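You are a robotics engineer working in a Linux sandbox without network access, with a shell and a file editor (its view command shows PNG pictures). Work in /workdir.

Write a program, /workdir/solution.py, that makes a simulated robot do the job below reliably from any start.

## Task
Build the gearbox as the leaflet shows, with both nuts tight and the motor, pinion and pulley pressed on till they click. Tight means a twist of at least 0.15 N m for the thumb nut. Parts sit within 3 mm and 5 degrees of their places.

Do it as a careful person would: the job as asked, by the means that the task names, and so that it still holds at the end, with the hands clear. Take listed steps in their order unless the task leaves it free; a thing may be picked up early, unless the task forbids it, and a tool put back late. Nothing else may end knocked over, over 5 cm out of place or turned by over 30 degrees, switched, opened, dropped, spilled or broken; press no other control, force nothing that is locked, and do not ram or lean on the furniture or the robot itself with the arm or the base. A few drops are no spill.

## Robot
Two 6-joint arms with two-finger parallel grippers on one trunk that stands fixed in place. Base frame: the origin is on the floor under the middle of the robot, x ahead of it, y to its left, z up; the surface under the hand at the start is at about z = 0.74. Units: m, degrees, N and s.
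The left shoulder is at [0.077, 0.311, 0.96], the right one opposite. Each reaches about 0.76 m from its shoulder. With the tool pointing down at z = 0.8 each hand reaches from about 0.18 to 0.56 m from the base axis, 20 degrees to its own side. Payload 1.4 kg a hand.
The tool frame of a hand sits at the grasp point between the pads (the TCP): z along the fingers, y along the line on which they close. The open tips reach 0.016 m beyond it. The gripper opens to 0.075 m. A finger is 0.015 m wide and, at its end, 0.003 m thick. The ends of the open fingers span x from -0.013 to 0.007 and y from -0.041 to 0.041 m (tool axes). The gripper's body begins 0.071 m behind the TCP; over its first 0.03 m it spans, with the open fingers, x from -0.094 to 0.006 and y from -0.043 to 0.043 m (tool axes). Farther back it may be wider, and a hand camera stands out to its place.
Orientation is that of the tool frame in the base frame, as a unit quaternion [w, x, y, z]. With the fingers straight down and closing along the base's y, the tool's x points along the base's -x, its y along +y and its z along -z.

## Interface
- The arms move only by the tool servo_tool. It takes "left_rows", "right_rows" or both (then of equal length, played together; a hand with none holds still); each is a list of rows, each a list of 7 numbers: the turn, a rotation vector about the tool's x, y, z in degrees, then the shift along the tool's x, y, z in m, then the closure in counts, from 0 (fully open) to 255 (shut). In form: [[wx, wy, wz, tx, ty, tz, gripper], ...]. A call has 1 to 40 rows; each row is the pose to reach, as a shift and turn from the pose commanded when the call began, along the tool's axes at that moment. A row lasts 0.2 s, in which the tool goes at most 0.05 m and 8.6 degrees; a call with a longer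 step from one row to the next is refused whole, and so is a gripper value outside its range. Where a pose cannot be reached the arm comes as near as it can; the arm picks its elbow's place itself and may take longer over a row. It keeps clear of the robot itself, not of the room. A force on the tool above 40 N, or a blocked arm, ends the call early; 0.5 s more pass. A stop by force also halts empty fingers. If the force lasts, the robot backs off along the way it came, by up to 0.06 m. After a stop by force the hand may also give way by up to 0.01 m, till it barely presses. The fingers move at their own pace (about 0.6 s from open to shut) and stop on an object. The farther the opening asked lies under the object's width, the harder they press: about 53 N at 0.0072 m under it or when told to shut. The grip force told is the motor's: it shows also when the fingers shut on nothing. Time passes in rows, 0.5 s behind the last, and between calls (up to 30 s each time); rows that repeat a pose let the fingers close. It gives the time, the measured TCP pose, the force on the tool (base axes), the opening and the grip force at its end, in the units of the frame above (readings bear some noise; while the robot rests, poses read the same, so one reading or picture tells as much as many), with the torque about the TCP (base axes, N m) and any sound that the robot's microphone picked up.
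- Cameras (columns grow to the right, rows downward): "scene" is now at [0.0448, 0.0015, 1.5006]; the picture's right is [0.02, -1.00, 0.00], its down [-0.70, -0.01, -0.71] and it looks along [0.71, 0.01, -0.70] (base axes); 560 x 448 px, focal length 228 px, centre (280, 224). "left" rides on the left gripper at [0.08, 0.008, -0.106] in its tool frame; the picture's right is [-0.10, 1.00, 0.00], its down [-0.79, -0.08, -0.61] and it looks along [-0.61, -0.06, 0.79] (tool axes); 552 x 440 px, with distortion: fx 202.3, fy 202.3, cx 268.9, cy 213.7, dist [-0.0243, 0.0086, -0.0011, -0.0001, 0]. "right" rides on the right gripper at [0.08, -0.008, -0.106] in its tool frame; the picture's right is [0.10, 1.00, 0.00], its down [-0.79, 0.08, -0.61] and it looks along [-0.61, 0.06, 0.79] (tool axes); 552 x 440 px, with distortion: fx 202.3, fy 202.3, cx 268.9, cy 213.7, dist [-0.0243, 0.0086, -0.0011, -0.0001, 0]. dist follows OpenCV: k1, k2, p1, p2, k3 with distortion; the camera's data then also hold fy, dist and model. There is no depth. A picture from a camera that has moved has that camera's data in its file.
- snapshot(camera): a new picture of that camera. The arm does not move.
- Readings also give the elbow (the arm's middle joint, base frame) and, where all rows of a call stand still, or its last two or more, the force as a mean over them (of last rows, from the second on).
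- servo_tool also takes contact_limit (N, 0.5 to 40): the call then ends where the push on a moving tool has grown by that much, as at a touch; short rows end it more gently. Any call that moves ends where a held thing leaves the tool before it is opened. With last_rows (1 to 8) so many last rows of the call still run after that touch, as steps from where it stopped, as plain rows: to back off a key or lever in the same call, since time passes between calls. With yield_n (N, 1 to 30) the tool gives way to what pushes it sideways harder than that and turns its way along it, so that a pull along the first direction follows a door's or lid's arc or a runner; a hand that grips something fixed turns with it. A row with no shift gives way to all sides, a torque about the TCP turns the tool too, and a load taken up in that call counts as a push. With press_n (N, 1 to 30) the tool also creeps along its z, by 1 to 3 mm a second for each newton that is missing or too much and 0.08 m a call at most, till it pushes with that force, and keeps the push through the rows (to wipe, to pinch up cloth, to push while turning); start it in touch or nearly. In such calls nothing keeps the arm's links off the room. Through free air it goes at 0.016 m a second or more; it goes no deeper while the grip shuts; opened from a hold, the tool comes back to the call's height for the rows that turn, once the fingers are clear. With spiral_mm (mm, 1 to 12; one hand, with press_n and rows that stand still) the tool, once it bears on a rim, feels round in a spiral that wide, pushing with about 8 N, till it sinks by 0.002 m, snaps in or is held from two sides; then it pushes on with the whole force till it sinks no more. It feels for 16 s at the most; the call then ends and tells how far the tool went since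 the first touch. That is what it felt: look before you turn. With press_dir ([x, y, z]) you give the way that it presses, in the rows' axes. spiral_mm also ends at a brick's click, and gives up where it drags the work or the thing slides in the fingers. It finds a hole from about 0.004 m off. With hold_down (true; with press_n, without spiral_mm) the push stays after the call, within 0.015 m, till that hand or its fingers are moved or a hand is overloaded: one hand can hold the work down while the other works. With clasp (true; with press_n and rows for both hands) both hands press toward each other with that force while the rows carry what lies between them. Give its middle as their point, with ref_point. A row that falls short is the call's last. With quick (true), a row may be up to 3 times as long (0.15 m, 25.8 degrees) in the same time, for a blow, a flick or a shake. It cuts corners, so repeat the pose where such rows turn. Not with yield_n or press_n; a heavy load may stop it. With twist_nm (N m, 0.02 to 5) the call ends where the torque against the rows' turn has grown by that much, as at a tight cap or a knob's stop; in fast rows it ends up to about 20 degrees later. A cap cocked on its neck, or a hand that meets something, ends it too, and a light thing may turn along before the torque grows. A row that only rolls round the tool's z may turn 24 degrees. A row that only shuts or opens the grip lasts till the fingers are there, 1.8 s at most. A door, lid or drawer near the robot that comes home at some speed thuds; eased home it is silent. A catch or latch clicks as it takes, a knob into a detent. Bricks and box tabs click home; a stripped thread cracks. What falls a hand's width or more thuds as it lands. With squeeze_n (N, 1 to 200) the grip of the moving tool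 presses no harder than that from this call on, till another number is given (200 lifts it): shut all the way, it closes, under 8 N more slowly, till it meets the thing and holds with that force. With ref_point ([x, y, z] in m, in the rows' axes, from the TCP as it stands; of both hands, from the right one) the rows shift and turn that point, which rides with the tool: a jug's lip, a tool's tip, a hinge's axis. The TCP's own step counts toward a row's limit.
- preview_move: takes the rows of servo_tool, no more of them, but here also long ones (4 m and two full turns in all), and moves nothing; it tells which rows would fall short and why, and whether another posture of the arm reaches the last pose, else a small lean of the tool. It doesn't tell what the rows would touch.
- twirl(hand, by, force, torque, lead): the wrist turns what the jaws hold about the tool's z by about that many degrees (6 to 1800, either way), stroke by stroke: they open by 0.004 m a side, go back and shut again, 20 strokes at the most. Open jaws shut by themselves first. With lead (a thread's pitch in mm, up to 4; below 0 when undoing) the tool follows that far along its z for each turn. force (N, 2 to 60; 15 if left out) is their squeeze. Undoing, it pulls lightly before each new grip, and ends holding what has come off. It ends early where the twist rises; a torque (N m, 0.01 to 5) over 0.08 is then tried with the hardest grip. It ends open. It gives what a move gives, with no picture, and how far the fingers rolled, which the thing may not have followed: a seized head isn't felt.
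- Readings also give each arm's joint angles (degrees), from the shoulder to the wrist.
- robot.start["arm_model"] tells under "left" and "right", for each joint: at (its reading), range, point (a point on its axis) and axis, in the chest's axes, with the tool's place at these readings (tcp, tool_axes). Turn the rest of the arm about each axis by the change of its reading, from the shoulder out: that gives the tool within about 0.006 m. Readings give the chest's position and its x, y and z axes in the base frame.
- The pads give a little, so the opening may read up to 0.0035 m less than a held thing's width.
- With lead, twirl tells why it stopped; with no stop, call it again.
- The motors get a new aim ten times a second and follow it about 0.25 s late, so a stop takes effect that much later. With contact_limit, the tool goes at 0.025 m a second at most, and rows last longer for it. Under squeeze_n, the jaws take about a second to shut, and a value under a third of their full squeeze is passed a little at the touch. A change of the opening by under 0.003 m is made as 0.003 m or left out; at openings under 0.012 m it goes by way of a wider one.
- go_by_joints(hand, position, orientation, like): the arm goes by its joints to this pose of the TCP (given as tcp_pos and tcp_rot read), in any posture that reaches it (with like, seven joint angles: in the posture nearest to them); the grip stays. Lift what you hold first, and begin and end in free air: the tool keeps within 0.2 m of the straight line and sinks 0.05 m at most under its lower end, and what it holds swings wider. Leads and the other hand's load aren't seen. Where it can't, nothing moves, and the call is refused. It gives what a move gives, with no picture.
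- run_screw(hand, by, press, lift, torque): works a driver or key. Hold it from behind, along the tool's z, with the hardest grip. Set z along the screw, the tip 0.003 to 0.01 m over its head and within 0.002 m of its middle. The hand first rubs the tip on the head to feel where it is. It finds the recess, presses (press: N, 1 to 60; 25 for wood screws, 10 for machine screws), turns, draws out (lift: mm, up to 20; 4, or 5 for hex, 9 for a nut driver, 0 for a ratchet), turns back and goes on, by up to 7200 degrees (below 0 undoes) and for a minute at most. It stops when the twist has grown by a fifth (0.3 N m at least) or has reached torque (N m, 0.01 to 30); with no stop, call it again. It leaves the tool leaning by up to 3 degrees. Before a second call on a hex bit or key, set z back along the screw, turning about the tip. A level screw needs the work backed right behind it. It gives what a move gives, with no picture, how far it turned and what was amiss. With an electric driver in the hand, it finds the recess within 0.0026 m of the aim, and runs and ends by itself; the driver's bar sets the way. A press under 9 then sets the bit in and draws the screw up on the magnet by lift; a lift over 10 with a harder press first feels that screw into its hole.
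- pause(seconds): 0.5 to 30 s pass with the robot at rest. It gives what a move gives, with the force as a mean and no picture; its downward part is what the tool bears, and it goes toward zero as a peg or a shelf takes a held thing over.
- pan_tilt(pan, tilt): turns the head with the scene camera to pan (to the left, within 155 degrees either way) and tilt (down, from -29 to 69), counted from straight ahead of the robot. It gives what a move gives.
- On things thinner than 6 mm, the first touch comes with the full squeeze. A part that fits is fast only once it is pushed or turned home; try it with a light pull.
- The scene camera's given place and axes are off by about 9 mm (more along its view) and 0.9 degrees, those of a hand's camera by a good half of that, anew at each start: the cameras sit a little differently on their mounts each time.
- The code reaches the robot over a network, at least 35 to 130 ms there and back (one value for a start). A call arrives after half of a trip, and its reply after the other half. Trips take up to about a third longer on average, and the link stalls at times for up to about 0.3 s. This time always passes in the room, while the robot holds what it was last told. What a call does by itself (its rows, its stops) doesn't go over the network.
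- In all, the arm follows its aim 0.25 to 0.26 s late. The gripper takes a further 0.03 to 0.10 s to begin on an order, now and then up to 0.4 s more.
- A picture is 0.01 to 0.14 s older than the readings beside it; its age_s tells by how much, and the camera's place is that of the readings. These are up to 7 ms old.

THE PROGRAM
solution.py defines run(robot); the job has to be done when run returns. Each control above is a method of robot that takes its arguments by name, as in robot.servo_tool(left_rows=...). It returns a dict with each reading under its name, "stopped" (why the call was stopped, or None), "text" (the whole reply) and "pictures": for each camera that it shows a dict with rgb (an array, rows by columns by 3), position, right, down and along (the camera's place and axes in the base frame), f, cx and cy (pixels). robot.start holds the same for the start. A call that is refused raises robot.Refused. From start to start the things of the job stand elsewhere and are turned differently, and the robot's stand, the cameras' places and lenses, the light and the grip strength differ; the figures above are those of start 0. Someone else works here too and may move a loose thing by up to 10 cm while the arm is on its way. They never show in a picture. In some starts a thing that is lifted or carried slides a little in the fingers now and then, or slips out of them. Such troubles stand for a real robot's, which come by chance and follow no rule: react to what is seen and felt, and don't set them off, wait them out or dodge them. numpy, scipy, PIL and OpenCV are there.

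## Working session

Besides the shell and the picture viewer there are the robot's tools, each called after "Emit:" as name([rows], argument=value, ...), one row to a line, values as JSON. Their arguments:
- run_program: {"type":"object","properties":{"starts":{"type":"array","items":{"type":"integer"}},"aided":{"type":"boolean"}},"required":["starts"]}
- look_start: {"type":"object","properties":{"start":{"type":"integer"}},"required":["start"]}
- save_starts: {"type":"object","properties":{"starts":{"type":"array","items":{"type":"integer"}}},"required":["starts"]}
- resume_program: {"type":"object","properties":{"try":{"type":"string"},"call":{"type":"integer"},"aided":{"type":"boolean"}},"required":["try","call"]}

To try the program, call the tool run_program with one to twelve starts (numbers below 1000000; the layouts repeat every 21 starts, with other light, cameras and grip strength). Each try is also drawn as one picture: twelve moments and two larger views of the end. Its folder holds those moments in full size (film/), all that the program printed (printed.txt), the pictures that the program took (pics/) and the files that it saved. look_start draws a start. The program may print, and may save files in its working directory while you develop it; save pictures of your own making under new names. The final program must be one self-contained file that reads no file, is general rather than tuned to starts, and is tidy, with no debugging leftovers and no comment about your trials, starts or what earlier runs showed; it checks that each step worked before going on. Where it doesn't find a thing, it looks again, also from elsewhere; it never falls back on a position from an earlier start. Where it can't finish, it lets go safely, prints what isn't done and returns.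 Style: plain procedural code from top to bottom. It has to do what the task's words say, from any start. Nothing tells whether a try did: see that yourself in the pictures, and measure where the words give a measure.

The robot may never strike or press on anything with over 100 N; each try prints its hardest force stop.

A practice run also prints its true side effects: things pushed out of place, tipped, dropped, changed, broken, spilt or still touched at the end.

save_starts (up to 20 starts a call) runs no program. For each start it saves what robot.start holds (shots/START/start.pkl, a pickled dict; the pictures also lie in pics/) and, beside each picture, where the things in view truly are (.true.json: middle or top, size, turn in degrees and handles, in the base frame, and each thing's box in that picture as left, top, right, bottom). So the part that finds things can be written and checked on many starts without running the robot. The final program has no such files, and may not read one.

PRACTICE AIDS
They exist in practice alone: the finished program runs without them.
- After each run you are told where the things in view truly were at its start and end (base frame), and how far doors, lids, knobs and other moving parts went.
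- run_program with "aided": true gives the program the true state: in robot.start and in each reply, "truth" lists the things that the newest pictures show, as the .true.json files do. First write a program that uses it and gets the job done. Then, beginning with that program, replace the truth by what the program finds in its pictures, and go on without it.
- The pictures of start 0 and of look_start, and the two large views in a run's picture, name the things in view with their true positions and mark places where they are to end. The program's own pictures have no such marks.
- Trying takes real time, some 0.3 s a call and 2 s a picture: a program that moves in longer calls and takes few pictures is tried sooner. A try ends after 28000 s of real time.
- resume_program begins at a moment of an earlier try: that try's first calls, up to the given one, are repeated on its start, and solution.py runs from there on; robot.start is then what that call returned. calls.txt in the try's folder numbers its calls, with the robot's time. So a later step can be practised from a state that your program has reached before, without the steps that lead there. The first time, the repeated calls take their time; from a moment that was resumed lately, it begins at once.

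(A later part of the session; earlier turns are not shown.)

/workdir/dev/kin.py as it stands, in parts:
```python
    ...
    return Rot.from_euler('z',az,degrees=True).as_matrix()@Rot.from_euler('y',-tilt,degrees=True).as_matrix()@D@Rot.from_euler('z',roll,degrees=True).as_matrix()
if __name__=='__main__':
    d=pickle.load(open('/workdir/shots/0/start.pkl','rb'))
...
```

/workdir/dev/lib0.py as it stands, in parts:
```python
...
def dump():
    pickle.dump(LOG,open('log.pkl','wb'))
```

View /tmp/a.png

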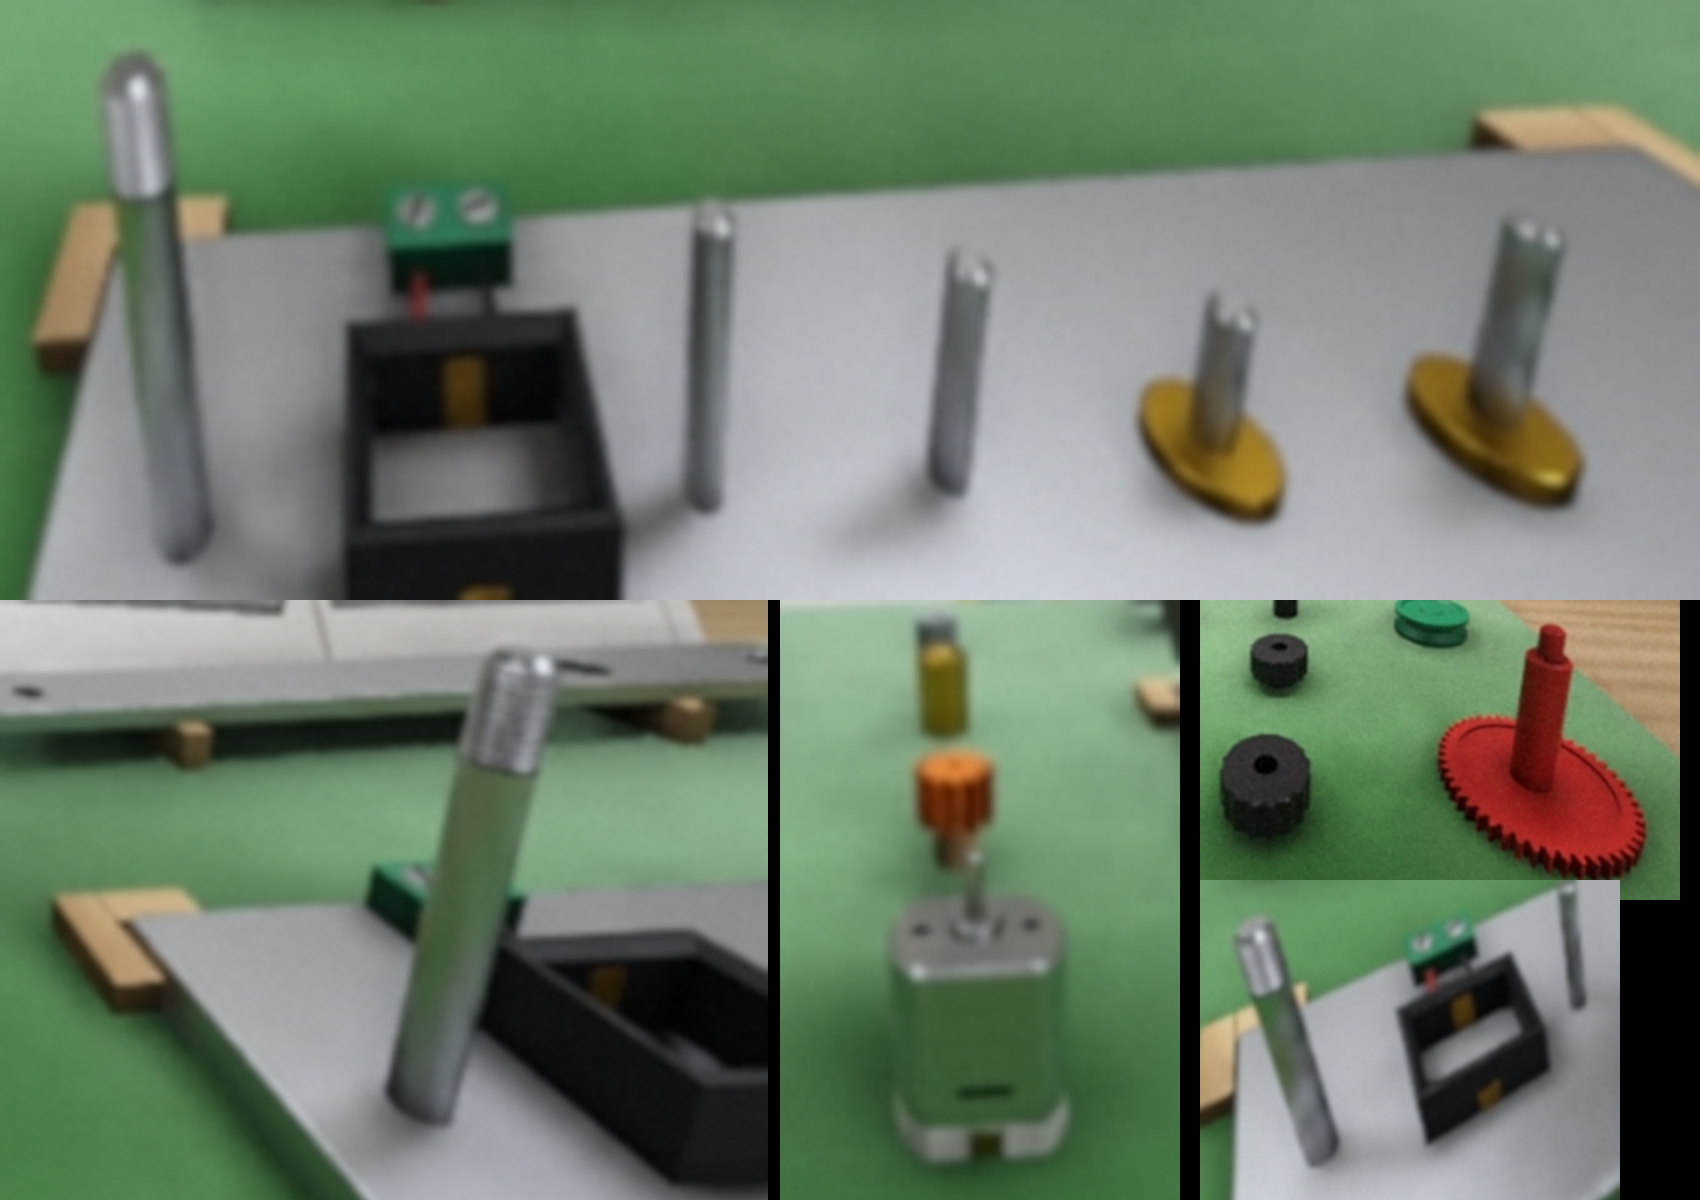

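```bash
cd /workdir/dev; cat > vis.py <<'EOF'
import numpy as np, cv2
from scipy.spatial.transform import Rotation as Rot
MM=0.001
BOX,ROUND,FLATTED=(0.,0.),(1.,1.),(.75,1.)
def turn(w): return Rot.from_rotvec(w).as_matrix()
def solid(form,x,y,hx,hy,z0,z1,mat,edges='tbs',name=''):
    return dict(form=form,g=np.array([x,y,hx,hy,z0,z1],float)*MM,mat=mat,edges=edges,name=name)
def box(x,y,hx,hy,z0,z1,mat,edges='tbs',name=''): return solid(BOX,x,y,hx,hy,z0,z1,mat,edges,name)
def rod(x,y,r,z0,z1,mat,edges='tbs',name=''): return solid(ROUND,x,y,r,r,z0,z1,mat,edges,name)
def body(name,solids,t=(0,0,0),R=None): return dict(name=name,solids=solids,t=np.array(t,float),R=np.eye(3) if R is None else R)

def make_view(pic):
    img=pic['rgb'].astype(np.float32)
    R=np.array([pic['right'],pic['down'],pic['along']],float).T
    u,_,vt=np.linalg.svd(R)
    return dict(img=cv2.GaussianBlur(img,(0,0),.6),rgb=pic['rgb'],R=u@vt,t=np.array(pic['position'],float),f=np.array([pic['f'],pic.get('fy',pic['f'])]),
                c=np.array([pic['cx'],pic['cy']],float),dist=np.array(pic.get('dist',np.zeros(5)),float))
def project(v,X):
    P=(X-v['t'])@v['R']
    z=np.maximum(P[:,2],1e-3)
    x,y=P[:,0]/z,P[:,1]/z
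    k1,k2,p1,p2,k3=v['dist']
    r2=np.minimum(x*x+y*y,4.)
    k=1+r2*(k1+r2*(k2+r2*k3))
    xd=x*k+2*p1*x*y+p2*(r2+2*x*x); yd=y*k+p1*(r2+2*y*y)+2*p2*x*y
    return np.c_[xd,yd]*v['f']+v['c'],P[:,2]
def rays(v,uv):
    d=(uv-v['c'])/v['f'];x,y=d[:,0].copy(),d[:,1].copy()
    k1,k2,p1,p2,k3=v['dist']
    for _ in range(4):
        r2=x*x+y*y;k=1+r2*(k1+r2*(k2+r2*k3))
        x,y=(d[:,0]-2*p1*x*y-p2*(r2+2*x*x))/k,(d[:,1]-p1*(r2+2*y*y)-2*p2*x*y)/k
    return np.c_[x,y,np.ones(len(x))]@v['R'].T
def cast(origin,D,bodies,shrink=0.):
    """Depth, solid number and face (0 side x, 1 side y, 2 cap, 3 round) of the first hit of each ray."""
    best=np.full(len(D),np.inf);who=np.full(len(D),-1);face=np.zeros(len(D),int);k=-1
    Dn=D/np.linalg.norm(D,axis=1)[:,None]
    for b in bodies:
        o=(origin-b['t'])@b['R'];Db=D@b['R'];Dbn=Dn@b['R']
        for s in b['solids']:
            k+=1
            x,y,hx,hy,z0,z1=s['g']
            h=np.array([hx,hy,(z1-z0)/2])-shrink
            oc=o-(x,y,(z0+z1)/2)
            far=oc@oc-h@h
            idx=np.flatnonzero(-(Dbn@oc)>np.sqrt(far)) if far>0 else np.arange(len(D))
            if not len(idx): continue
            p=oc/h;d=Db[idx]/h;d[np.abs(d)<1e-9]=1e-9
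            ta,tb=(-1-p)/d,(1-p)/d
            lo,hi=np.minimum(ta,tb),np.maximum(ta,tb).min(1)
            if s['form']!=BOX:
                pe,de=p[:2]*s['form'],d[:,:2]*s['form']
                A,B=(de*de).sum(1),de@pe
                disc=B*B-A*(pe@pe-1);root=np.sqrt(np.maximum(disc,0))
                lo=np.c_[lo,(-B-root)/A];hi=np.where(disc>0,np.minimum(hi,(-B+root)/A),-1)
            f=lo.argmax(1);t=lo.max(1)
            ok=(t<hi)&(t>0)&(t<best[idx])
            best[idx[ok]]=t[ok];who[idx[ok]]=k;face[idx[ok]]=f[ok]
    return best,who,face
def outline(form,hx,hy,step):
    """Points, tangents and piece numbers round a unit cross-section."""
    if form==BOX:
        pts,tan,piece=[],[],[]
        for i,(a,d,l) in enumerate((((1,0),(0,1),hy),((0,1),(-1,0),hx),((-1,0),(0,-1),hy),((0,-1),(1,0),hx))):
            n=max(2,int(2*l/step));s=((np.arange(n)+.5)/n*2-1)[:,None]
            pts.append(a+s*d);tan.append(np.tile(d,(n,1)));piece.append(np.full(n,i))
        return np.vstack(pts),np.vstack(tan),np.concatenate(piece)
    n=max(16,int(6.3*hy/step));a=(np.arange(n)+.5)/n*2*np.pi
    pts=np.c_[np.cos(a)/form[0],np.sin(a)];tan=np.c_[-np.sin(a)/form[0],np.cos(a)]
    flat=np.abs(pts[:,0])>1
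    tan[flat]=np.c_[np.zeros(flat.sum()),np.sign(pts[flat,0])];pts[:,0]=np.clip(pts[:,0],-1,1)
    return pts,tan,(a/(np.pi/2)).astype(int)
def solid_edges(s,eye,step):
    """Unit coordinates, tangents and piece numbers of the edges of a solid that face the eye."""
    x,y,hx,hy,z0,z1=s['g']
    e=(eye[:2]-(x,y))/(hx,hy)
    pts,tan,piece=outline(s['form'],hx,hy,step)
    front=((e-pts)*np.c_[tan[:,1],-tan[:,0]]).sum(1)>0
    U,T,N=[],[],[]
    for key,w,cap in (('t',1.,eye[2]>z1),('b',0.,eye[2]<z0)):
        if key in s['edges']:
            m=front|cap
            U.append(np.c_[pts[m],np.full(m.sum(),w)]);T.append(np.c_[tan[m]*(hx,hy),np.zeros(m.sum())]);N.append(piece[m]+4*int(w))
    if 's' in s['edges']:
        if s['form']==BOX:
            cs=[c for c in ((1,1),(-1,1),(-1,-1),(1,-1)) if e[0]*c[0]>1 or e[1]*c[1]>1]
        else:
            a=np.linspace(0,2*np.pi,181)[:-1];ring=np.c_[np.clip(np.cos(a)/s['form'][0],-1,1),np.sin(a)]
            q=ring-e;ang=(q[:,0]*e[1]-q[:,1]*e[0])/np.linalg.norm(q,axis=1)
            cs=[ring[ang.argmin()],ring[ang.argmax()]] if e@e>1.2 else []
        n=max(1,int((z1-z0)/step));w=(np.arange(n)+.5)/n
        for i,c in enumerate(cs):
            U.append(np.c_[np.tile(c,(n,1)),w]);T.append(np.tile((0,0,1.),(n,1)));N.append(np.full(n,8+i))
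    if not U: return np.zeros((0,3)),np.zeros((0,3)),np.zeros(0,int)
    return np.vstack(U),np.vstack(T),np.concatenate(N)
def unit_to_local(g,U):
    return np.c_[g[...,0]+g[...,2]*U[:,0],g[...,1]+g[...,3]*U[:,1],g[...,4]+(g[...,5]-g[...,4])*U[:,2]]
def edge_samples(v,bodies,hidden=None):
    cols={k:[] for k in 'U L X T body solid piece'.split()};k=-1
    for bi,b in enumerate(bodies):
        eye=(v['t']-b['t'])@b['R']
        for s in b['solids']:
            k+=1
            if not s['edges']: continue
            g=s['g'];d=np.linalg.norm(eye-(g[0],g[1],g[5]))
            U,T,N=solid_edges(s,eye,min(d,.3)/v['f'][0]*(4 if g[3]>.05 else 2))
            L=unit_to_local(g,U)
            for key,val in zip(cols,(U,L,L@b['R'].T+b['t'],T@b['R'].T,np.full(len(U),bi),np.full(len(U),k),N+16*k)): cols[key].append(val)
    E={k:np.concatenate(a) for k,a in cols.items()}
    E['uv'],E['z']=project(v,E['X'])
    H,W=v['img'].shape[:2]
    keep=(E['z']>.02)&(E['uv']>6).all(1)&(E['uv']<(W-7,H-7)).all(1)
    E={k:a[keep] for k,a in E.items()}
    t=project(v,E['X']+1e-4*E['T']/np.linalg.norm(E['T'],axis=1)[:,None])[0]-E['uv']
    t/=np.linalg.norm(t,axis=1)[:,None]+1e-12
    E['n']=np.c_[t[:,1],-t[:,0]]
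    keep=cast(v['t'],E['X']-v['t'],bodies,2e-4)[0]>1-3e-4/E['z']
    if hidden is not None: keep&=~hidden[E['uv'][:,1].astype(int),E['uv'][:,0].astype(int)]
    E={k:a[keep] for k,a in E.items()}
    n=len(E['uv'])
    _,who,face=cast(v['t'],rays(v,np.vstack([E['uv']+s*E['n'] for s in(-.7,.7,-2.2,2.2)])),bodies)
    mats=np.array([s['mat'] for b in bodies for s in b['solids']]+['other'])
    who,face=who.reshape(4,n).T,face.reshape(4,n).T
    E['mat']=mats[who];E['face']=face;E['who']=who
    E['clean']=(E['mat'][:,:2]==E['mat'][:,2:]).all(1)&(face[:,:2]==face[:,2:]).all(1)
    keep=(E['mat'][:,0]!=E['mat'][:,1])|((face[:,0]==2)!=(face[:,1]==2))
    return {k:a[keep] for k,a in E.items()}
def profiles(v,E,reach):
    s=np.arange(-reach-2,reach+2.01,.5,dtype=np.float32)
    t=np.c_[-E['n'][:,1],E['n'][:,0]]
    P=0
    for a in(-.8,.8):
        xy=((E['uv']+a*t)[:,None]+s[None,:,None]*E['n'][:,None]).astype(np.float32)
        P=P+cv2.remap(v['img'],xy[...,0],xy[...,1],cv2.INTER_CUBIC,borderMode=cv2.BORDER_REPLICATE)/2
    return s,P
def greenness(c): return (c[...,1]-(c[...,0]+c[...,2])/2)/(c.sum(-1)/3+20)
def find_edges(v,E,reach,K=3):
    s,P=profiles(v,E,reach)
    G=P[:,2:]-P[:,:-2]
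    m=np.linalg.norm(G,axis=2)
    a,b,c=m[:,2:-4],m[:,3:-3],m[:,4:-2]
    lo,hi=P[:,:-8],P[:,8:]
    score=np.where((b>a)&(b>=c)&(b>5),b,0)
    gl,gh=greenness(lo),greenness(hi)
    side=(E['mat'][:,0]=='board').astype(float)-(E['mat'][:,1]=='board')
    score*=np.where(side[:,None]==0,1,np.clip((side[:,None]*(gl-gh)-.03)/.1,0,1))
    side=(E['mat'][:,1]=='black').astype(float)-(E['mat'][:,0]=='black')
    score*=(side[:,None]*(lo-hi).sum(2)>=0)
    top=np.argsort(-score,axis=1)[:,:K];i=np.arange(len(top))[:,None]
    a,b,c,sc=a[i,top],b[i,top],c[i,top],score[i,top]
    off=s[4:-4][top]+.25*(a-c)/np.minimum(a-2*b+c,-1e-6)
    E['off']=np.where((sc>.3*sc[:,:1])&(sc>3),off,1e3)
    E['str']=sc
    E['bright']=((hi-lo).sum(2)/((hi+lo).sum(2)+20))[i,top]
    return E
def gradient(v,X,n):
    P=(X-v['t'])@v['R'];z=P[:,2]
    nf=n*v['f']
    return (np.c_[nf,-(nf*P[:,:2]).sum(1)/z]/z[:,None])@v['R'].T
def residual(v,E,X):
    r=((project(v,X)[0]-E['uv'])*E['n']).sum(1)[:,None]-E['off']
    j=np.abs(r).argmin(1)
    return r[np.arange(len(j)),j],j
def weights(E):
    _,inv,cnt=np.unique(E['piece'],return_inverse=True,return_counts=True)
    return np.where(E['clean'],1,.25)/(1+cnt[inv]/10)
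def fit_camera(v,bodies,hidden=None,stages=((24,8),(8,3),(4,1),(3,.5)),sig=(.006,.06)):
    R0,t0=v['R'].copy(),v['t'].copy()
    Pr=np.diag(1/np.repeat(sig,3)**2)
    for reach,scale in stages:
        E=edge_samples(v,bodies,hidden)
        if reach>6:
            m=(E['mat'][:,:2]=='board').any(1);E={k:a[m] for k,a in E.items()}
        E=find_edges(v,E,reach);w0=weights(E)
        for it in range(8):
            sc=scale*(1+max(0,3-it)*.5)
            r,_=residual(v,E,E['X']);g=gradient(v,E['X'],E['n'])
            J=-np.c_[g,np.cross(E['X']-v['t'],g)]
            w=w0/(1+(r/sc)**2)**2/scale**2
            d0=np.r_[v['t']-t0,Rot.from_matrix(v['R']@R0.T).as_rotvec()]
            Hs=J.T@(J*w[:,None])+Pr
            d=-np.linalg.solve(Hs,J.T@(w*r)+Pr@d0)
            v['t']=v['t']+d[:3];v['R']=turn(d[3:])@v['R']
    E['r']=r;v['H']=Hs
    return E
def draw(v,E,k=3,box=None):
    im=cv2.resize(v['rgb'],None,fx=k,fy=k,interpolation=cv2.INTER_CUBIC)
    uv=project(v,E['X'])[0]
    for p,r in zip(uv,E.get('r',np.zeros(len(uv)))):
        col=(0,255,255) if abs(r)<.4 else (255,255,0) if abs(r)<1 else (255,0,0)
        cv2.circle(im,tuple(np.round(((p+.5)*k-.5)*16).astype(int)),12,col,-1,cv2.LINE_AA,4)
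    return im[::-1,::-1]
EOF
cat > model0.py <<'EOF'
from vis import *
def kit():
    B=[]
    br=[]
    for sx in(1,-1):
        for sy in(1,-1):
            br+=[box(-5+sx*38.5,2.5+sy*104.5,3,9.5,0,4,'wood',name='brA'),box(-5+sx*29,2.5+sy*111,6.5,3,0,4,'wood',name='brB')]
    B.append(body('board',[box(0,0,145,300,-25,0,'board','t',name='board'),*br,box(100,62.5,11,3,0,10,'wood',name='sup'),box(100,-57.5,11,3,0,10,'wood',name='sup')]))
    B.append(body('plate',[box(0,0,35,107.5,0,6,'metal','t',name='plate'),rod(0,95,3,6,64,'steel','s',name='pilL'),rod(0,-95,3,6,64,'steel','s',name='pilR'),
        box(0,65,10,12.5,6,18,'black',name='pocket'),rod(0,43,1.5,6,42,'steel','s',name='ax1'),rod(0,19,1.5,6,34,'steel','s',name='ax2'),rod(0,-7,1.5,6,26,'steel','s',name='ax3'),rod(0,-35,2,6,32,'steel','s',name='ax4'),
        rod(0,-7,6,6,8,'brass',name='w3'),rod(0,-35,6,6,8,'brass',name='w4'),box(24,65,4,6,6,14,'term',name='term')],(-.005,.0025,0)))
    def at(x,y,z=.765): return np.array([x,y,z])-O
    B.append(body('bar',[box(0,0,11,104.5,0,5,'metal','t',name='bar')],at(.65,.0275,.775)))
    for n,x,r in(('blue',.465,22),('white',.547,18),('yellow',.629,20)):
        B.append(body(n,[rod(0,0,r-1,9,14,n,name=n),rod(0,0,6,0,9,n,name=n+'s')],at(x,.27)))
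    B.append(body('red',[rod(0,0,23,0,5,'red',name='red'),rod(0,0,5,5,42,'red',name='redshaft'),rod(0,0,3,42,50,'red',name='redtip')],at(.465,-.22)))
    B.append(body('long',[rod(0,0,6,0,19,'brass',name='long')],at(.575,.19)))
    B.append(body('short',[rod(0,0,6,0,11,'grey',name='short')],at(.635,.19)))
    B.append(body('sl1',[rod(0,0,7,0,40,'black',name='sleeve')],at(.575,-.145)))
    B.append(body('sl2',[rod(0,0,7,0,40,'black',name='sleeve')],at(.635,-.145)))
    for i,x in enumerate((.455,.515)):
        B.append(body(f'nut{i}',[rod(0,0,12,4,14,'black',name='nut'),rod(0,0,7,0,4,'black',name='nutfoot')],at(x,-.145)))
    B.append(body('pulley',[rod(0,0,18,9,12,'pulley','t',name='pulleyT'),rod(0,0,15,3,9,'pulley','',name='pulleyM'),rod(0,0,18,0,3,'pulley','b',name='pulleyB')],at(.56,-.22)))
    B.append(body('pinion',[rod(0,0,5.6,8,18,'orange',name='pinion'),rod(0,0,3,0,8,'wood','s',name='peg')],at(.515,.19)))
    B.append(body('motor',[solid(FLATTED,0,0,7.5,10,0,25,'steel',name='motor'),rod(0,0,1,25,34,'steel','s',name='shaft')],at(.455,.19)))
    return B
O=np.array([.55,.025,.765])
def finger_mask(v):
    g=v['img'].mean(2)<70
    g[-60:,200:350]=True
    n,lab=cv2.connectedComponents(cv2.morphologyEx(g.astype(np.uint8),cv2.MORPH_OPEN,np.ones((3,3),np.uint8)))
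    m=np.zeros(g.shape,np.uint8)
    m[(lab==lab[-5,276])]=1;m[:170]=0
    m[290:,100:450]=1
    return cv2.dilate(m,np.ones((9,9),np.uint8))>0
EOF
cat > t1.py <<'EOF'
import pickle,time,sys
from model0 import *
from PIL import Image
np.set_printoptions(precision=2,suppress=True,linewidth=200)
L=pickle.load(open('/workdir/runs/004_start1/log.pkl','rb'))
B=kit();V=[]
for n,k,r,c in L:
    if n=='snapshot':
        v=make_view(r['pictures'][k['camera']]);v['t']-=O;R0,t0=v['R'].copy(),v['t'].copy()
        v['hid']=finger_mask(v);t=time.time()
        E=fit_camera(v,B,v['hid'],stages=((24,8),(16,5),(8,3),(4,1),(3,.5)));V.append((v,E))
        print(len(V)-1,k['camera'],(v['t']-t0)*1000,np.degrees(Rot.from_matrix(v['R']@R0.T).as_rotvec()),len(E['r']),'inl %.2f'%np.mean(np.abs(E['r'])<.7),'%.2fs'%(time.time()-t))
Image.fromarray(np.vstack([draw(*V[i])[600:] for i in(8,25)])).save('/tmp/a.png')
EOF
python3 t1.py
```

```text
0 left [-6.02 -3.29  2.65] [-0.66  2.35  3.21] 1164 inl 0.40 0.19s
1 left [-3.8  -4.38 -2.82] [-1.17  1.81  2.47] 1150 inl 0.40 0.24s
2 left [-4.17 -7.13 -3.5 ] [-0.85  1.38  2.51] 1112 inl 0.31 0.14s
3 left [-4.68 -9.55 -2.97] [-1.48  1.38  2.95] 916 inl 0.36 0.13s
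4 left [-5.07 -8.65  1.33] [-0.67  1.38  2.8 ] 1040 inl 0.39 0.15s
5 left [-4.28 -3.19 -7.44] [-1.59  0.35  1.78] 832 inl 0.33 0.14s
6 left [-3.01 -4.73 -4.27] [-2.12  1.72  1.58] 618 inl 0.37 0.12s
7 left [-8.68 -0.79 -0.91] [-0.79  2.09  2.84] 1360 inl 0.42 0.18s
8 left [-8.3   0.1  -1.82] [-0.83  2.31  2.48] 1303 inl 0.39 0.16s
9 left [-5.87 -2.11 -8.39] [-1.2   0.44  2.26] 1081 inl 0.41 0.13s
10 left [-7.24  2.96 -2.78] [-0.77  2.52  2.59] 1329 inl 0.44 0.15s
11 left [-9.73  8.17 -3.94] [0.09 3.64 2.2 ] 1231 inl 0.53 0.16s
12 left [-5.44 -1.59 -1.28] [-0.43  1.97  2.8 ] 1299 inl 0.36 0.18s
13 left [-2.47  4.19 -5.97] [-0.9   1.19  1.58] 1192 inl 0.38 0.17s
14 left [-1.92 -0.41 -3.83] [-0.74  1.4   2.3 ] 1136 inl 0.35 0.16s
15 left [-8.95 -2.88 -0.08] [-0.13  1.84  2.8 ] 1532 inl 0.49 0.20s
16 left [-9.86  8.86  0.56] [0.61 2.96 2.82] 1203 inl 0.56 0.17s
17 right [-6.54 -0.42  8.93] [ 3.54 -0.1  -2.14] 956 inl 0.56 0.15s
18 right [2.95 0.23 2.91] [ 2.76 -2.24 -2.6 ] 1361 inl 0.48 0.19s
19 right [2.5  0.33 7.84] [ 2.92 -2.   -1.82] 1259 inl 0.40 0.15s
20 right [3.06 0.1  3.5 ] [ 2.4  -2.75 -2.28] 1061 inl 0.44 0.18s
21 right [ 2.17 -0.8   6.89] [ 3.07 -2.72 -1.93] 1046 inl 0.47 0.17s
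22 right [2.41 1.4  4.56] [ 2.51 -2.72 -2.44] 538 inl 0.49 0.12s
23 right [-0.25 -0.04  2.15] [ 2.45 -3.04 -1.94] 703 inl 0.37 0.12s
24 right [3.23 1.12 7.58] [ 2.2  -1.5  -0.79] 513 inl 0.32 0.11s
25 right [0.28 1.17 5.76] [ 3.35 -1.86 -2.33] 1118 inl 0.60 0.15s
26 right [-2.15  5.    5.76] [ 3.4  -1.69 -2.69] 1221 inl 0.53 0.18s
27 right [-3.78  2.33  5.57] [ 3.64 -0.28 -1.71] 1123 inl 0.62 0.17s
28 right [ 1.69  5.68 10.27] [ 3.12 -0.82 -2.33] 1196 inl 0.37 0.18s
29 right [0.99 5.54 5.04] [ 3.07 -1.55 -2.49] 1465 inl 0.54 0.17s
30 right [-3.43  3.96  0.77] [ 3.81 -0.84 -2.02] 1017 inl 0.57 0.14s
```

View /tmp/a.png

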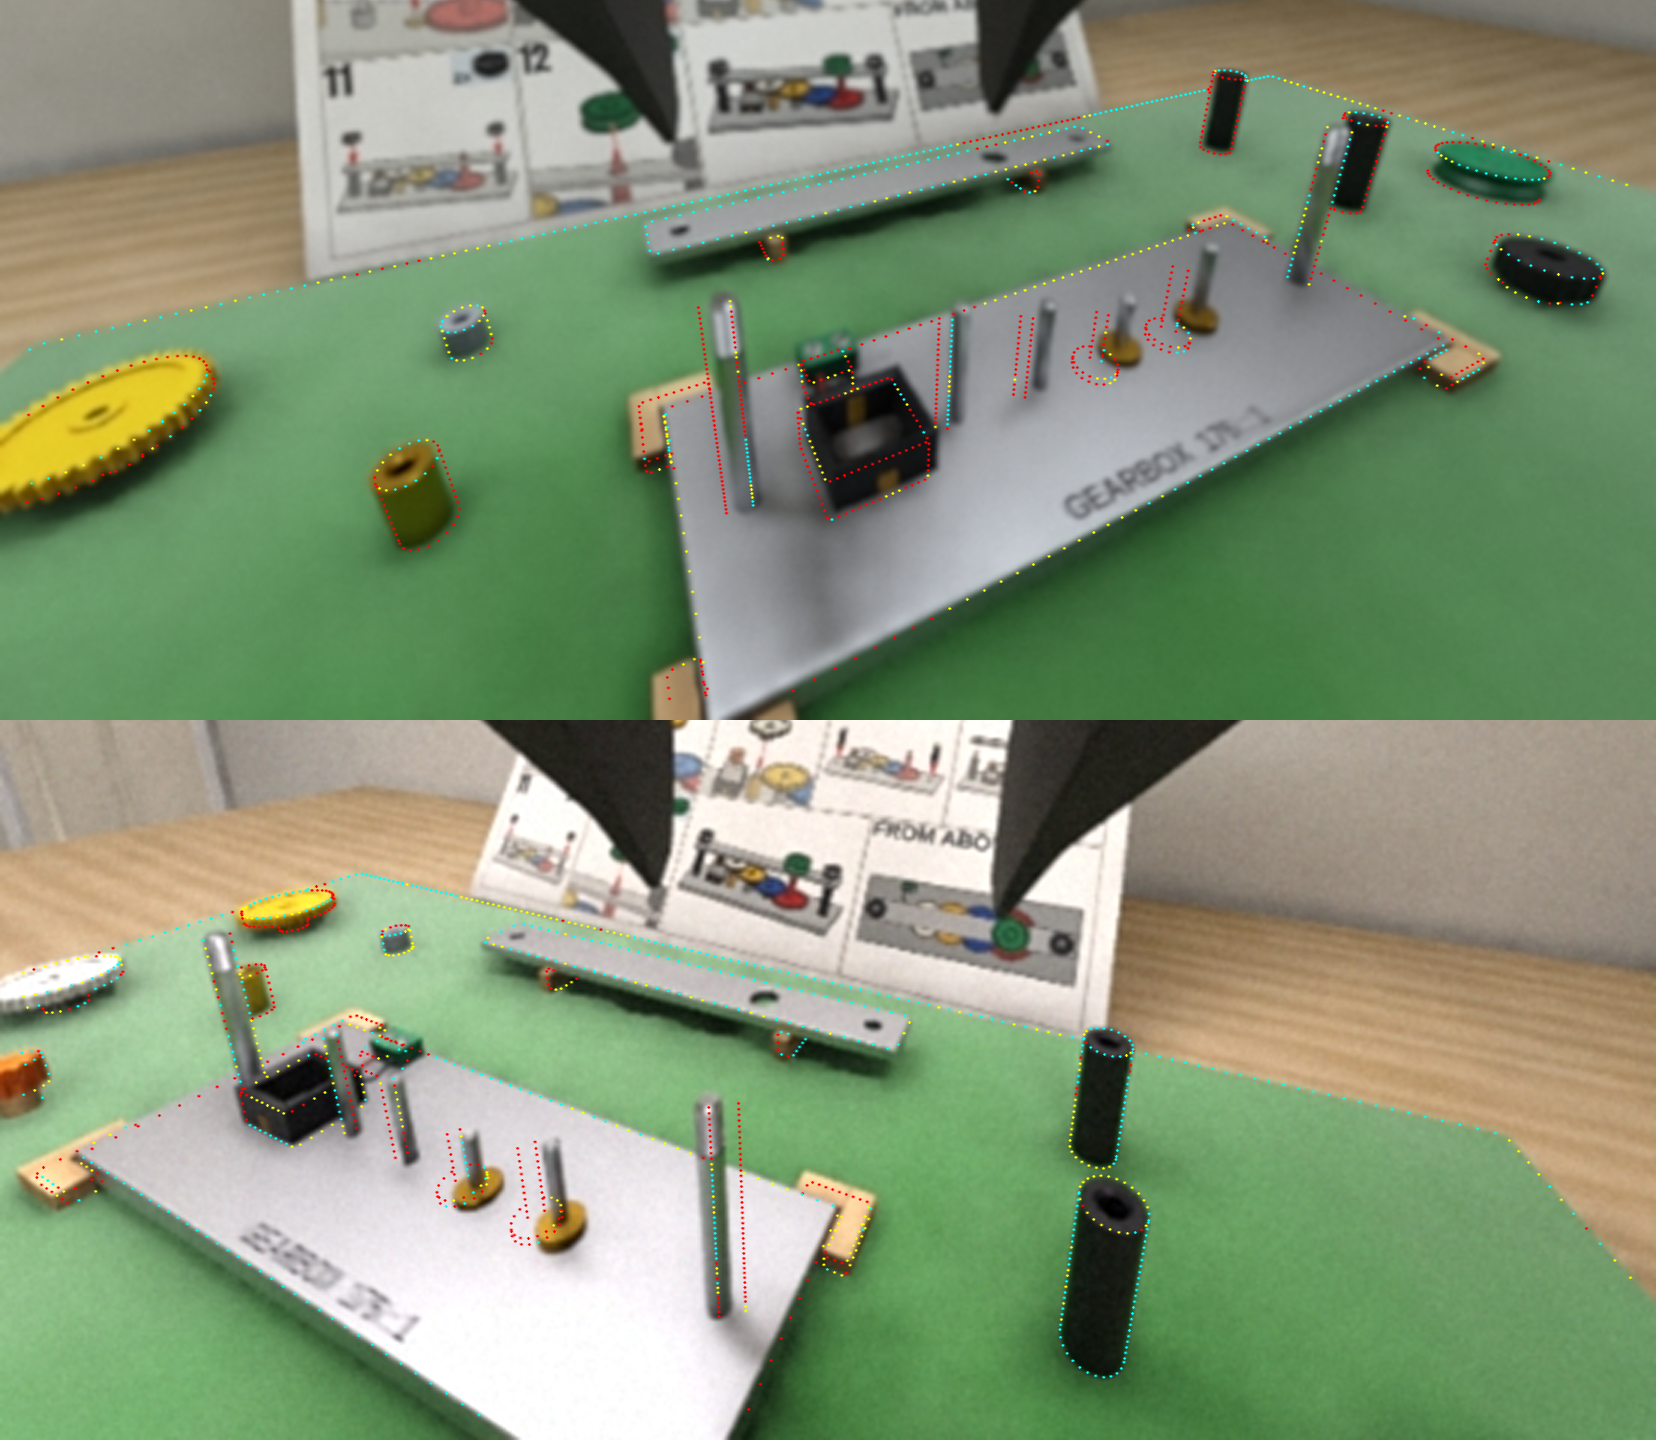

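```bash
cd /workdir/dev; cat > ba.py <<'EOF'
import pickle,time,sys
from model0 import *
from PIL import Image
import scipy.sparse as sp, scipy.sparse.linalg as sl
np.set_printoptions(precision=2,suppress=True,linewidth=200)
P0=dict(bw=4,bl=16,bgap=.3,bh=4,supy=60,supx=11,supw=3,ph=6,px=35,py=107.5,pil=92.5,pilr=3,pky=64,pkx=11,pkw=13.5,pkh=18,a1=39,a2=13,a3=-14,a4=-44,ar=1.5,ar4=2,wr=6,wh=8,tx=30,ty=64,thx=4,thy=6,th=14,
  gz=9,gblue=21,gwhite=17,gyellow=19,gs=6,gred=23,redz=5,rs=5,rz=42,rt=3,longr=6,longh=19,shortr=6,shorth=11,slr=7,slh=40,nr=12,nz=4,nh=14,nf=7,pur=18,puh=12,pir=5.6,piz=8,pih=18,pegr=3,mx=7.5,my=10,mh=25,
  h1=42,h2=34,h3=26,h4=32,hp=64,platex=-5,platey=2.5,barx=100,bary=2.5,barh=15,barw=11,barl=104.5)
def kit2(p):
    g=lambda k:p[k]
    B=[];br=[]
    X,Y=p['px']+p['bgap'],p['py']+p['bgap'];w=p['bw'];l=p['bl']
    for sx in(1,-1):
        for sy in(1,-1):
            br+=[box(-5+sx*(X+w),2.5+sy*(Y+w-l/2),w,w+l/2,0,p['bh'],'wood'),box(-5+sx*(X-l/2),2.5+sy*(Y+w),l/2,w,0,p['bh'],'wood')]
    B.append(body('board',[box(0,0,145,300,-25,0,'board','t'),*br,box(100,2.5+p['supy'],p['supx'],p['supw'],0,10,'wood'),box(100,2.5-p['supy'],p['supx'],p['supw'],0,10,'wood')]))
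    z=p['ph']
    B.append(body('plate',[box(0,0,p['px'],p['py'],0,z,'metal','t'),rod(0,p['pil'],p['pilr'],z,p['hp'],'steel','s'),rod(0,-p['pil'],p['pilr'],z,p['hp'],'steel','s'),
        box(0,p['pky'],p['pkx'],p['pkw'],z,p['pkh'],'black'),rod(0,p['a1'],p['ar'],z,p['h1'],'steel','s'),rod(0,p['a2'],p['ar'],z,p['h2'],'steel','s'),rod(0,p['a3'],p['ar'],z,p['h3'],'steel','s'),rod(0,p['a4'],p['ar4'],z,p['h4'],'steel','s'),
        rod(0,p['a3'],p['wr'],z,p['wh'],'brass'),rod(0,p['a4'],p['wr'],z,p['wh'],'brass'),box(p['tx'],p['ty'],p['thx'],p['thy'],z,p['th'],'term')],(p['platex']*MM,p['platey']*MM,0)))
    def at(x,y,z=.765): return np.array([x,y,z])-O
    B.append(body('bar',[box(p['barx'],p['bary'],p['barw'],p['barl'],10,p['barh'],'metal','t')]))
    for n,x in(('blue',.465),('white',.547),('yellow',.629)):
        B.append(body(n,[rod(0,0,p['g'+n],p['gz'],14,n),rod(0,0,p['gs'],0,p['gz'],n)],at(x,.27)))
    B.append(body('red',[rod(0,0,p['gred'],0,p['redz'],'red'),rod(0,0,p['rs'],p['redz'],p['rz'],'red'),rod(0,0,p['rt'],p['rz'],50,'red')],at(.465,-.22)))
    B.append(body('long',[rod(0,0,p['longr'],0,p['longh'],'brass')],at(.575,.19)))
    B.append(body('short',[rod(0,0,p['shortr'],0,p['shorth'],'grey')],at(.635,.19)))
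    B.append(body('sl1',[rod(0,0,p['slr'],0,p['slh'],'black')],at(.575,-.145)))
    B.append(body('sl2',[rod(0,0,p['slr'],0,p['slh'],'black')],at(.635,-.145)))
    for i,x in enumerate((.455,.515)):
        B.append(body(f'nut{i}',[rod(0,0,p['nr'],p['nz'],p['nh'],'black'),rod(0,0,p['nf'],0,p['nz'],'black')],at(x,-.145)))
    B.append(body('pulley',[rod(0,0,p['pur'],9,p['puh'],'pulley','t'),rod(0,0,15,3,9,'pulley',''),rod(0,0,p['pur'],0,3,'pulley','b')],at(.56,-.22)))
    B.append(body('pinion',[rod(0,0,p['pir'],p['piz'],p['pih'],'orange'),rod(0,0,p['pegr'],0,p['piz'],'wood','s')],at(.515,.19)))
    B.append(body('motor',[solid(FLATTED,0,0,p['mx'],p['my'],0,p['mh'],'steel'),rod(0,0,1,25,34,'steel','s')],at(.455,.19)))
    return B
def flat(B): return np.array([s['g']+np.r_[b['t'][:2],0,0,b['t'][2],b['t'][2]] for b in B for s in b['solids']])
def load(runs):
    V=[]
    for run in runs:
        L=pickle.load(open(f'/workdir/runs/{run}/log.pkl','rb'));last=None
        for n,k,r,c in L:
            if n=='snapshot':
                v=make_view(r['pictures'][k['camera']]);v['t']-=O;v['read']=(v['R'].copy(),v['t'].copy());v['cam']=(run,k['camera']);v['last']=last
                v['hid']=finger_mask(v);V.append(v)
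            else: last=r
    return V
def adjust(V,p,rounds,intr=True):
    keys=list(p);cams=sorted({v['cam'] for v in V})
    G0=flat(kit2(p));D=np.stack([(flat(kit2({**p,k:p[k]+1}))-G0) for k in keys],-1)
    nk=len(keys);N=nk+6*len(cams)+6*len(V);bloom={c:0. for c in cams}
    for reach,scale in rounds:
        B=kit2(p);Es=[find_edges(v,edge_samples(v,B,v['hid']),reach) for v in V]
        for it in range(5):
            G=flat(kit2(p));H=np.zeros((N,N));bb=np.zeros(N)
            for i,(v,E) in enumerate(zip(V,Es)):
                X=unit_to_local(G[E['solid']],E['U']);E['X']=X
                r,j=residual(v,E,X);br=np.clip(E['bright'][np.arange(len(j)),j]*3,-1,1);r=r-br*bloom[v['cam']];E['r']=r
                g=gradient(v,X,E['n']);U=E['U']
                Jg=np.c_[g[:,0],g[:,1],g[:,0]*U[:,0],g[:,1]*U[:,1],g[:,2]*(1-U[:,2]),g[:,2]*U[:,2]]
                Jp=np.einsum('ni,nik->nk',Jg,D[E['solid']])
                q=(E['uv']-v['c'])/v['f'];r2=(q*q).sum(1);nq=(E['n']*q).sum(1)
                Ji=np.c_[E['n']*q,E['n'],nq*r2*200,-br]
                J=np.c_[Jp,Ji,-g,-np.cross(X-v['t'],g)]
                idx=np.r_[np.arange(nk),nk+6*cams.index(v['cam'])+np.arange(6),nk+6*len(cams)+6*i+np.arange(6)]
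                w=weights(E)/(1+(r/scale)**2)**2
                H[np.ix_(idx,idx)]+=J.T@(J*w[:,None]);bb[idx]+=J.T@(w*r)
            damp=np.r_[np.full(nk,.3),np.tile([.01,.01,.01,.01,10,.1] if intr else [1e9]*5+[.1],len(cams)),np.full(6*len(V),1.)]
            d=-np.linalg.solve(H+np.diag(damp),bb)
            for k,x in zip(keys,d): p[k]+=x
            for i,v in enumerate(V):
                e=d[nk+6*cams.index(v['cam']):][:6];v['f']=v['f']+e[:2];v['c']=v['c']+e[2:4];v['dist']=v['dist']+[e[4],0,0,0,0]
                e=d[nk+6*len(cams)+6*i:][:6];v['t']=v['t']+e[:3];v['R']=turn(e[3:])@v['R']
            for c in cams: bloom[c]+=d[nk+6*cams.index(c)+5]
        print(reach,scale,'inl',np.mean(np.abs(np.concatenate([E['r'] for E in Es]))<.5))
    for c in cams:
        v=[v for v in V if v['cam']==c][0];print(c,v['f'],v['c'],v['dist'][0],bloom[c])
    print({k:round(float(x),2) for k,x in p.items()})
    return Es
if __name__=='__main__':
    V=load(['004_start1']);p=dict(P0);B=kit2(p)
    for v in V: fit_camera(v,B,v['hid'],stages=((24,8),(16,5),(8,3),(4,1),(3,.5)))
    adjust(V,p,[(5,2),(5,1.5),(4,1),(3,.7),(3,.5)],False)
    Es=adjust(V,p,[(3,.7),(3,.5),(2,.4),(2,.4)],True)
    pickle.dump((p,V),open('ba.pkl','wb'))
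    Image.fromarray(np.vstack([draw(V[i],Es[i])[600:] for i in(8,25)])).save('/tmp/a.png')
EOF
python3 ba.py
```

```text
5 2 inl 0.5823845757766463
5 1.5 inl 0.6249064855843932
4 1 inl 0.6426247444645994
3 0.7 inl 0.6468191339780195
3 0.5 inl 0.6439813089470515
('004_start1', 'left') [202.3 202.3] [268.9 213.7] -0.02433577139808805 0.3649687093363844
('004_start1', 'right') [202.3 202.3] [268.9 213.7] -0.024230599522576977 0.23130088861781484
{'bw': 3.38, 'bl': 14.88, 'bgap': 1.48, 'bh': 5.99, 'supy': 59.83, 'supx': 14.79, 'supw': 2.89, 'ph': 7.95, 'px': 34.73, 'py': 107.07, 'pil': 92.47, 'pilr': 3.03, 'pky': 62.47, 'pkx': 10.41, 'pkw': 12.87, 'pkh': 20.98, 'a1': 38.48, 'a2': 12.54, 'a3': -15.46, 'a4': -45.43, 'ar': 2.05, 'ar4': 2.03, 'wr': 5.88, 'wh': 11.19, 'tx': 27.33, 'ty': 62.5, 'thx': 3.07, 'thy': 7.9, 'th': 15.96, 'gz': 8.97, 'gblue': 22.56, 'gwhite': 18.27, 'gyellow': 19.71, 'gs': 6.82, 'gred': 24.56, 'redz': 4.75, 'rs': 5.4, 'rz': 41.08, 'rt': 2.88, 'longr': 5.9, 'longh': 18.76, 'shortr': 5.85, 'shorth': 10.96, 'slr': 6.86, 'slh': 39.8, 'nr': 11.75, 'nz': 4.01, 'nh': 13.66, 'nf': 7.52, 'pur': 17.38, 'puh': 11.89, 'pir': 6.58, 'piz': 8.49, 'pih': 17.95, 'pegr': 4.18, 'mx': 7.31, 'my': 9.8, 'mh': 24.01, 'h1': 40.56, 'h2': 33.22, 'h3': 27.64, 'h4': 31.46, 'hp': 64.14, 'platex': -5.12, 'platey': 2.55, 'barx': 99.97, 'bary': 2.44, 'barh': 14.83, 'barw': 11.08, 'barl': 104.26}
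3 0.7 inl 0.6463204951856947
3 0.5 inl 0.6456150423424717
2 0.4 inl 0.6463159103303768
2 0.4 inl 0.6464524650414908
('004_start1', 'left') [201.88 201.79] [268.54 213.37] -0.02448104150636416 0.3686186355693442
('004_start1', 'right') [201.86 201.09] [268.33 213.62] -0.024556545529939286 0.23213542189490496
{'bw': 3.4, 'bl': 14.94, 'bgap': 1.48, 'bh': 5.97, 'supy': 59.94, 'supx': 14.74, 'supw': 2.93, 'ph': 7.97, 'px': 34.62, 'py': 107.04, 'pil': 92.44, 'pilr': 3.02, 'pky': 62.48, 'pkx': 10.41, 'pkw': 12.88, 'pkh': 21.03, 'a1': 38.49, 'a2': 12.56, 'a3': -15.46, 'a4': -45.42, 'ar': 2.06, 'ar4': 2.02, 'wr': 5.87, 'wh': 11.1, 'tx': 27.33, 'ty': 62.55, 'thx': 3.1, 'thy': 7.91, 'th': 16.0, 'gz': 8.96, 'gblue': 22.55, 'gwhite': 18.23, 'gyellow': 19.66, 'gs': 6.85, 'gred': 24.57, 'redz': 4.72, 'rs': 5.38, 'rz': 41.26, 'rt': 2.92, 'longr': 5.91, 'longh': 18.78, 'shortr': 5.82, 'shorth': 10.98, 'slr': 6.87, 'slh': 39.97, 'nr': 11.79, 'nz': 4.12, 'nh': 13.68, 'nf': 7.51, 'pur': 17.64, 'puh': 12.02, 'pir': 6.61, 'piz': 8.49, 'pih': 18.01, 'pegr': 4.15, 'mx': 7.36, 'my': 9.74, 'mh': 24.0, 'h1': 39.92, 'h2': 32.93, 'h3': 27.98, 'h4': 31.54, 'hp': 63.33, 'platex': -5.07, 'platey': 2.54, 'barx': 99.94, 'bary': 2.5, 'barh': 14.9, 'barw': 11.08, 'barl': 104.32}
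```

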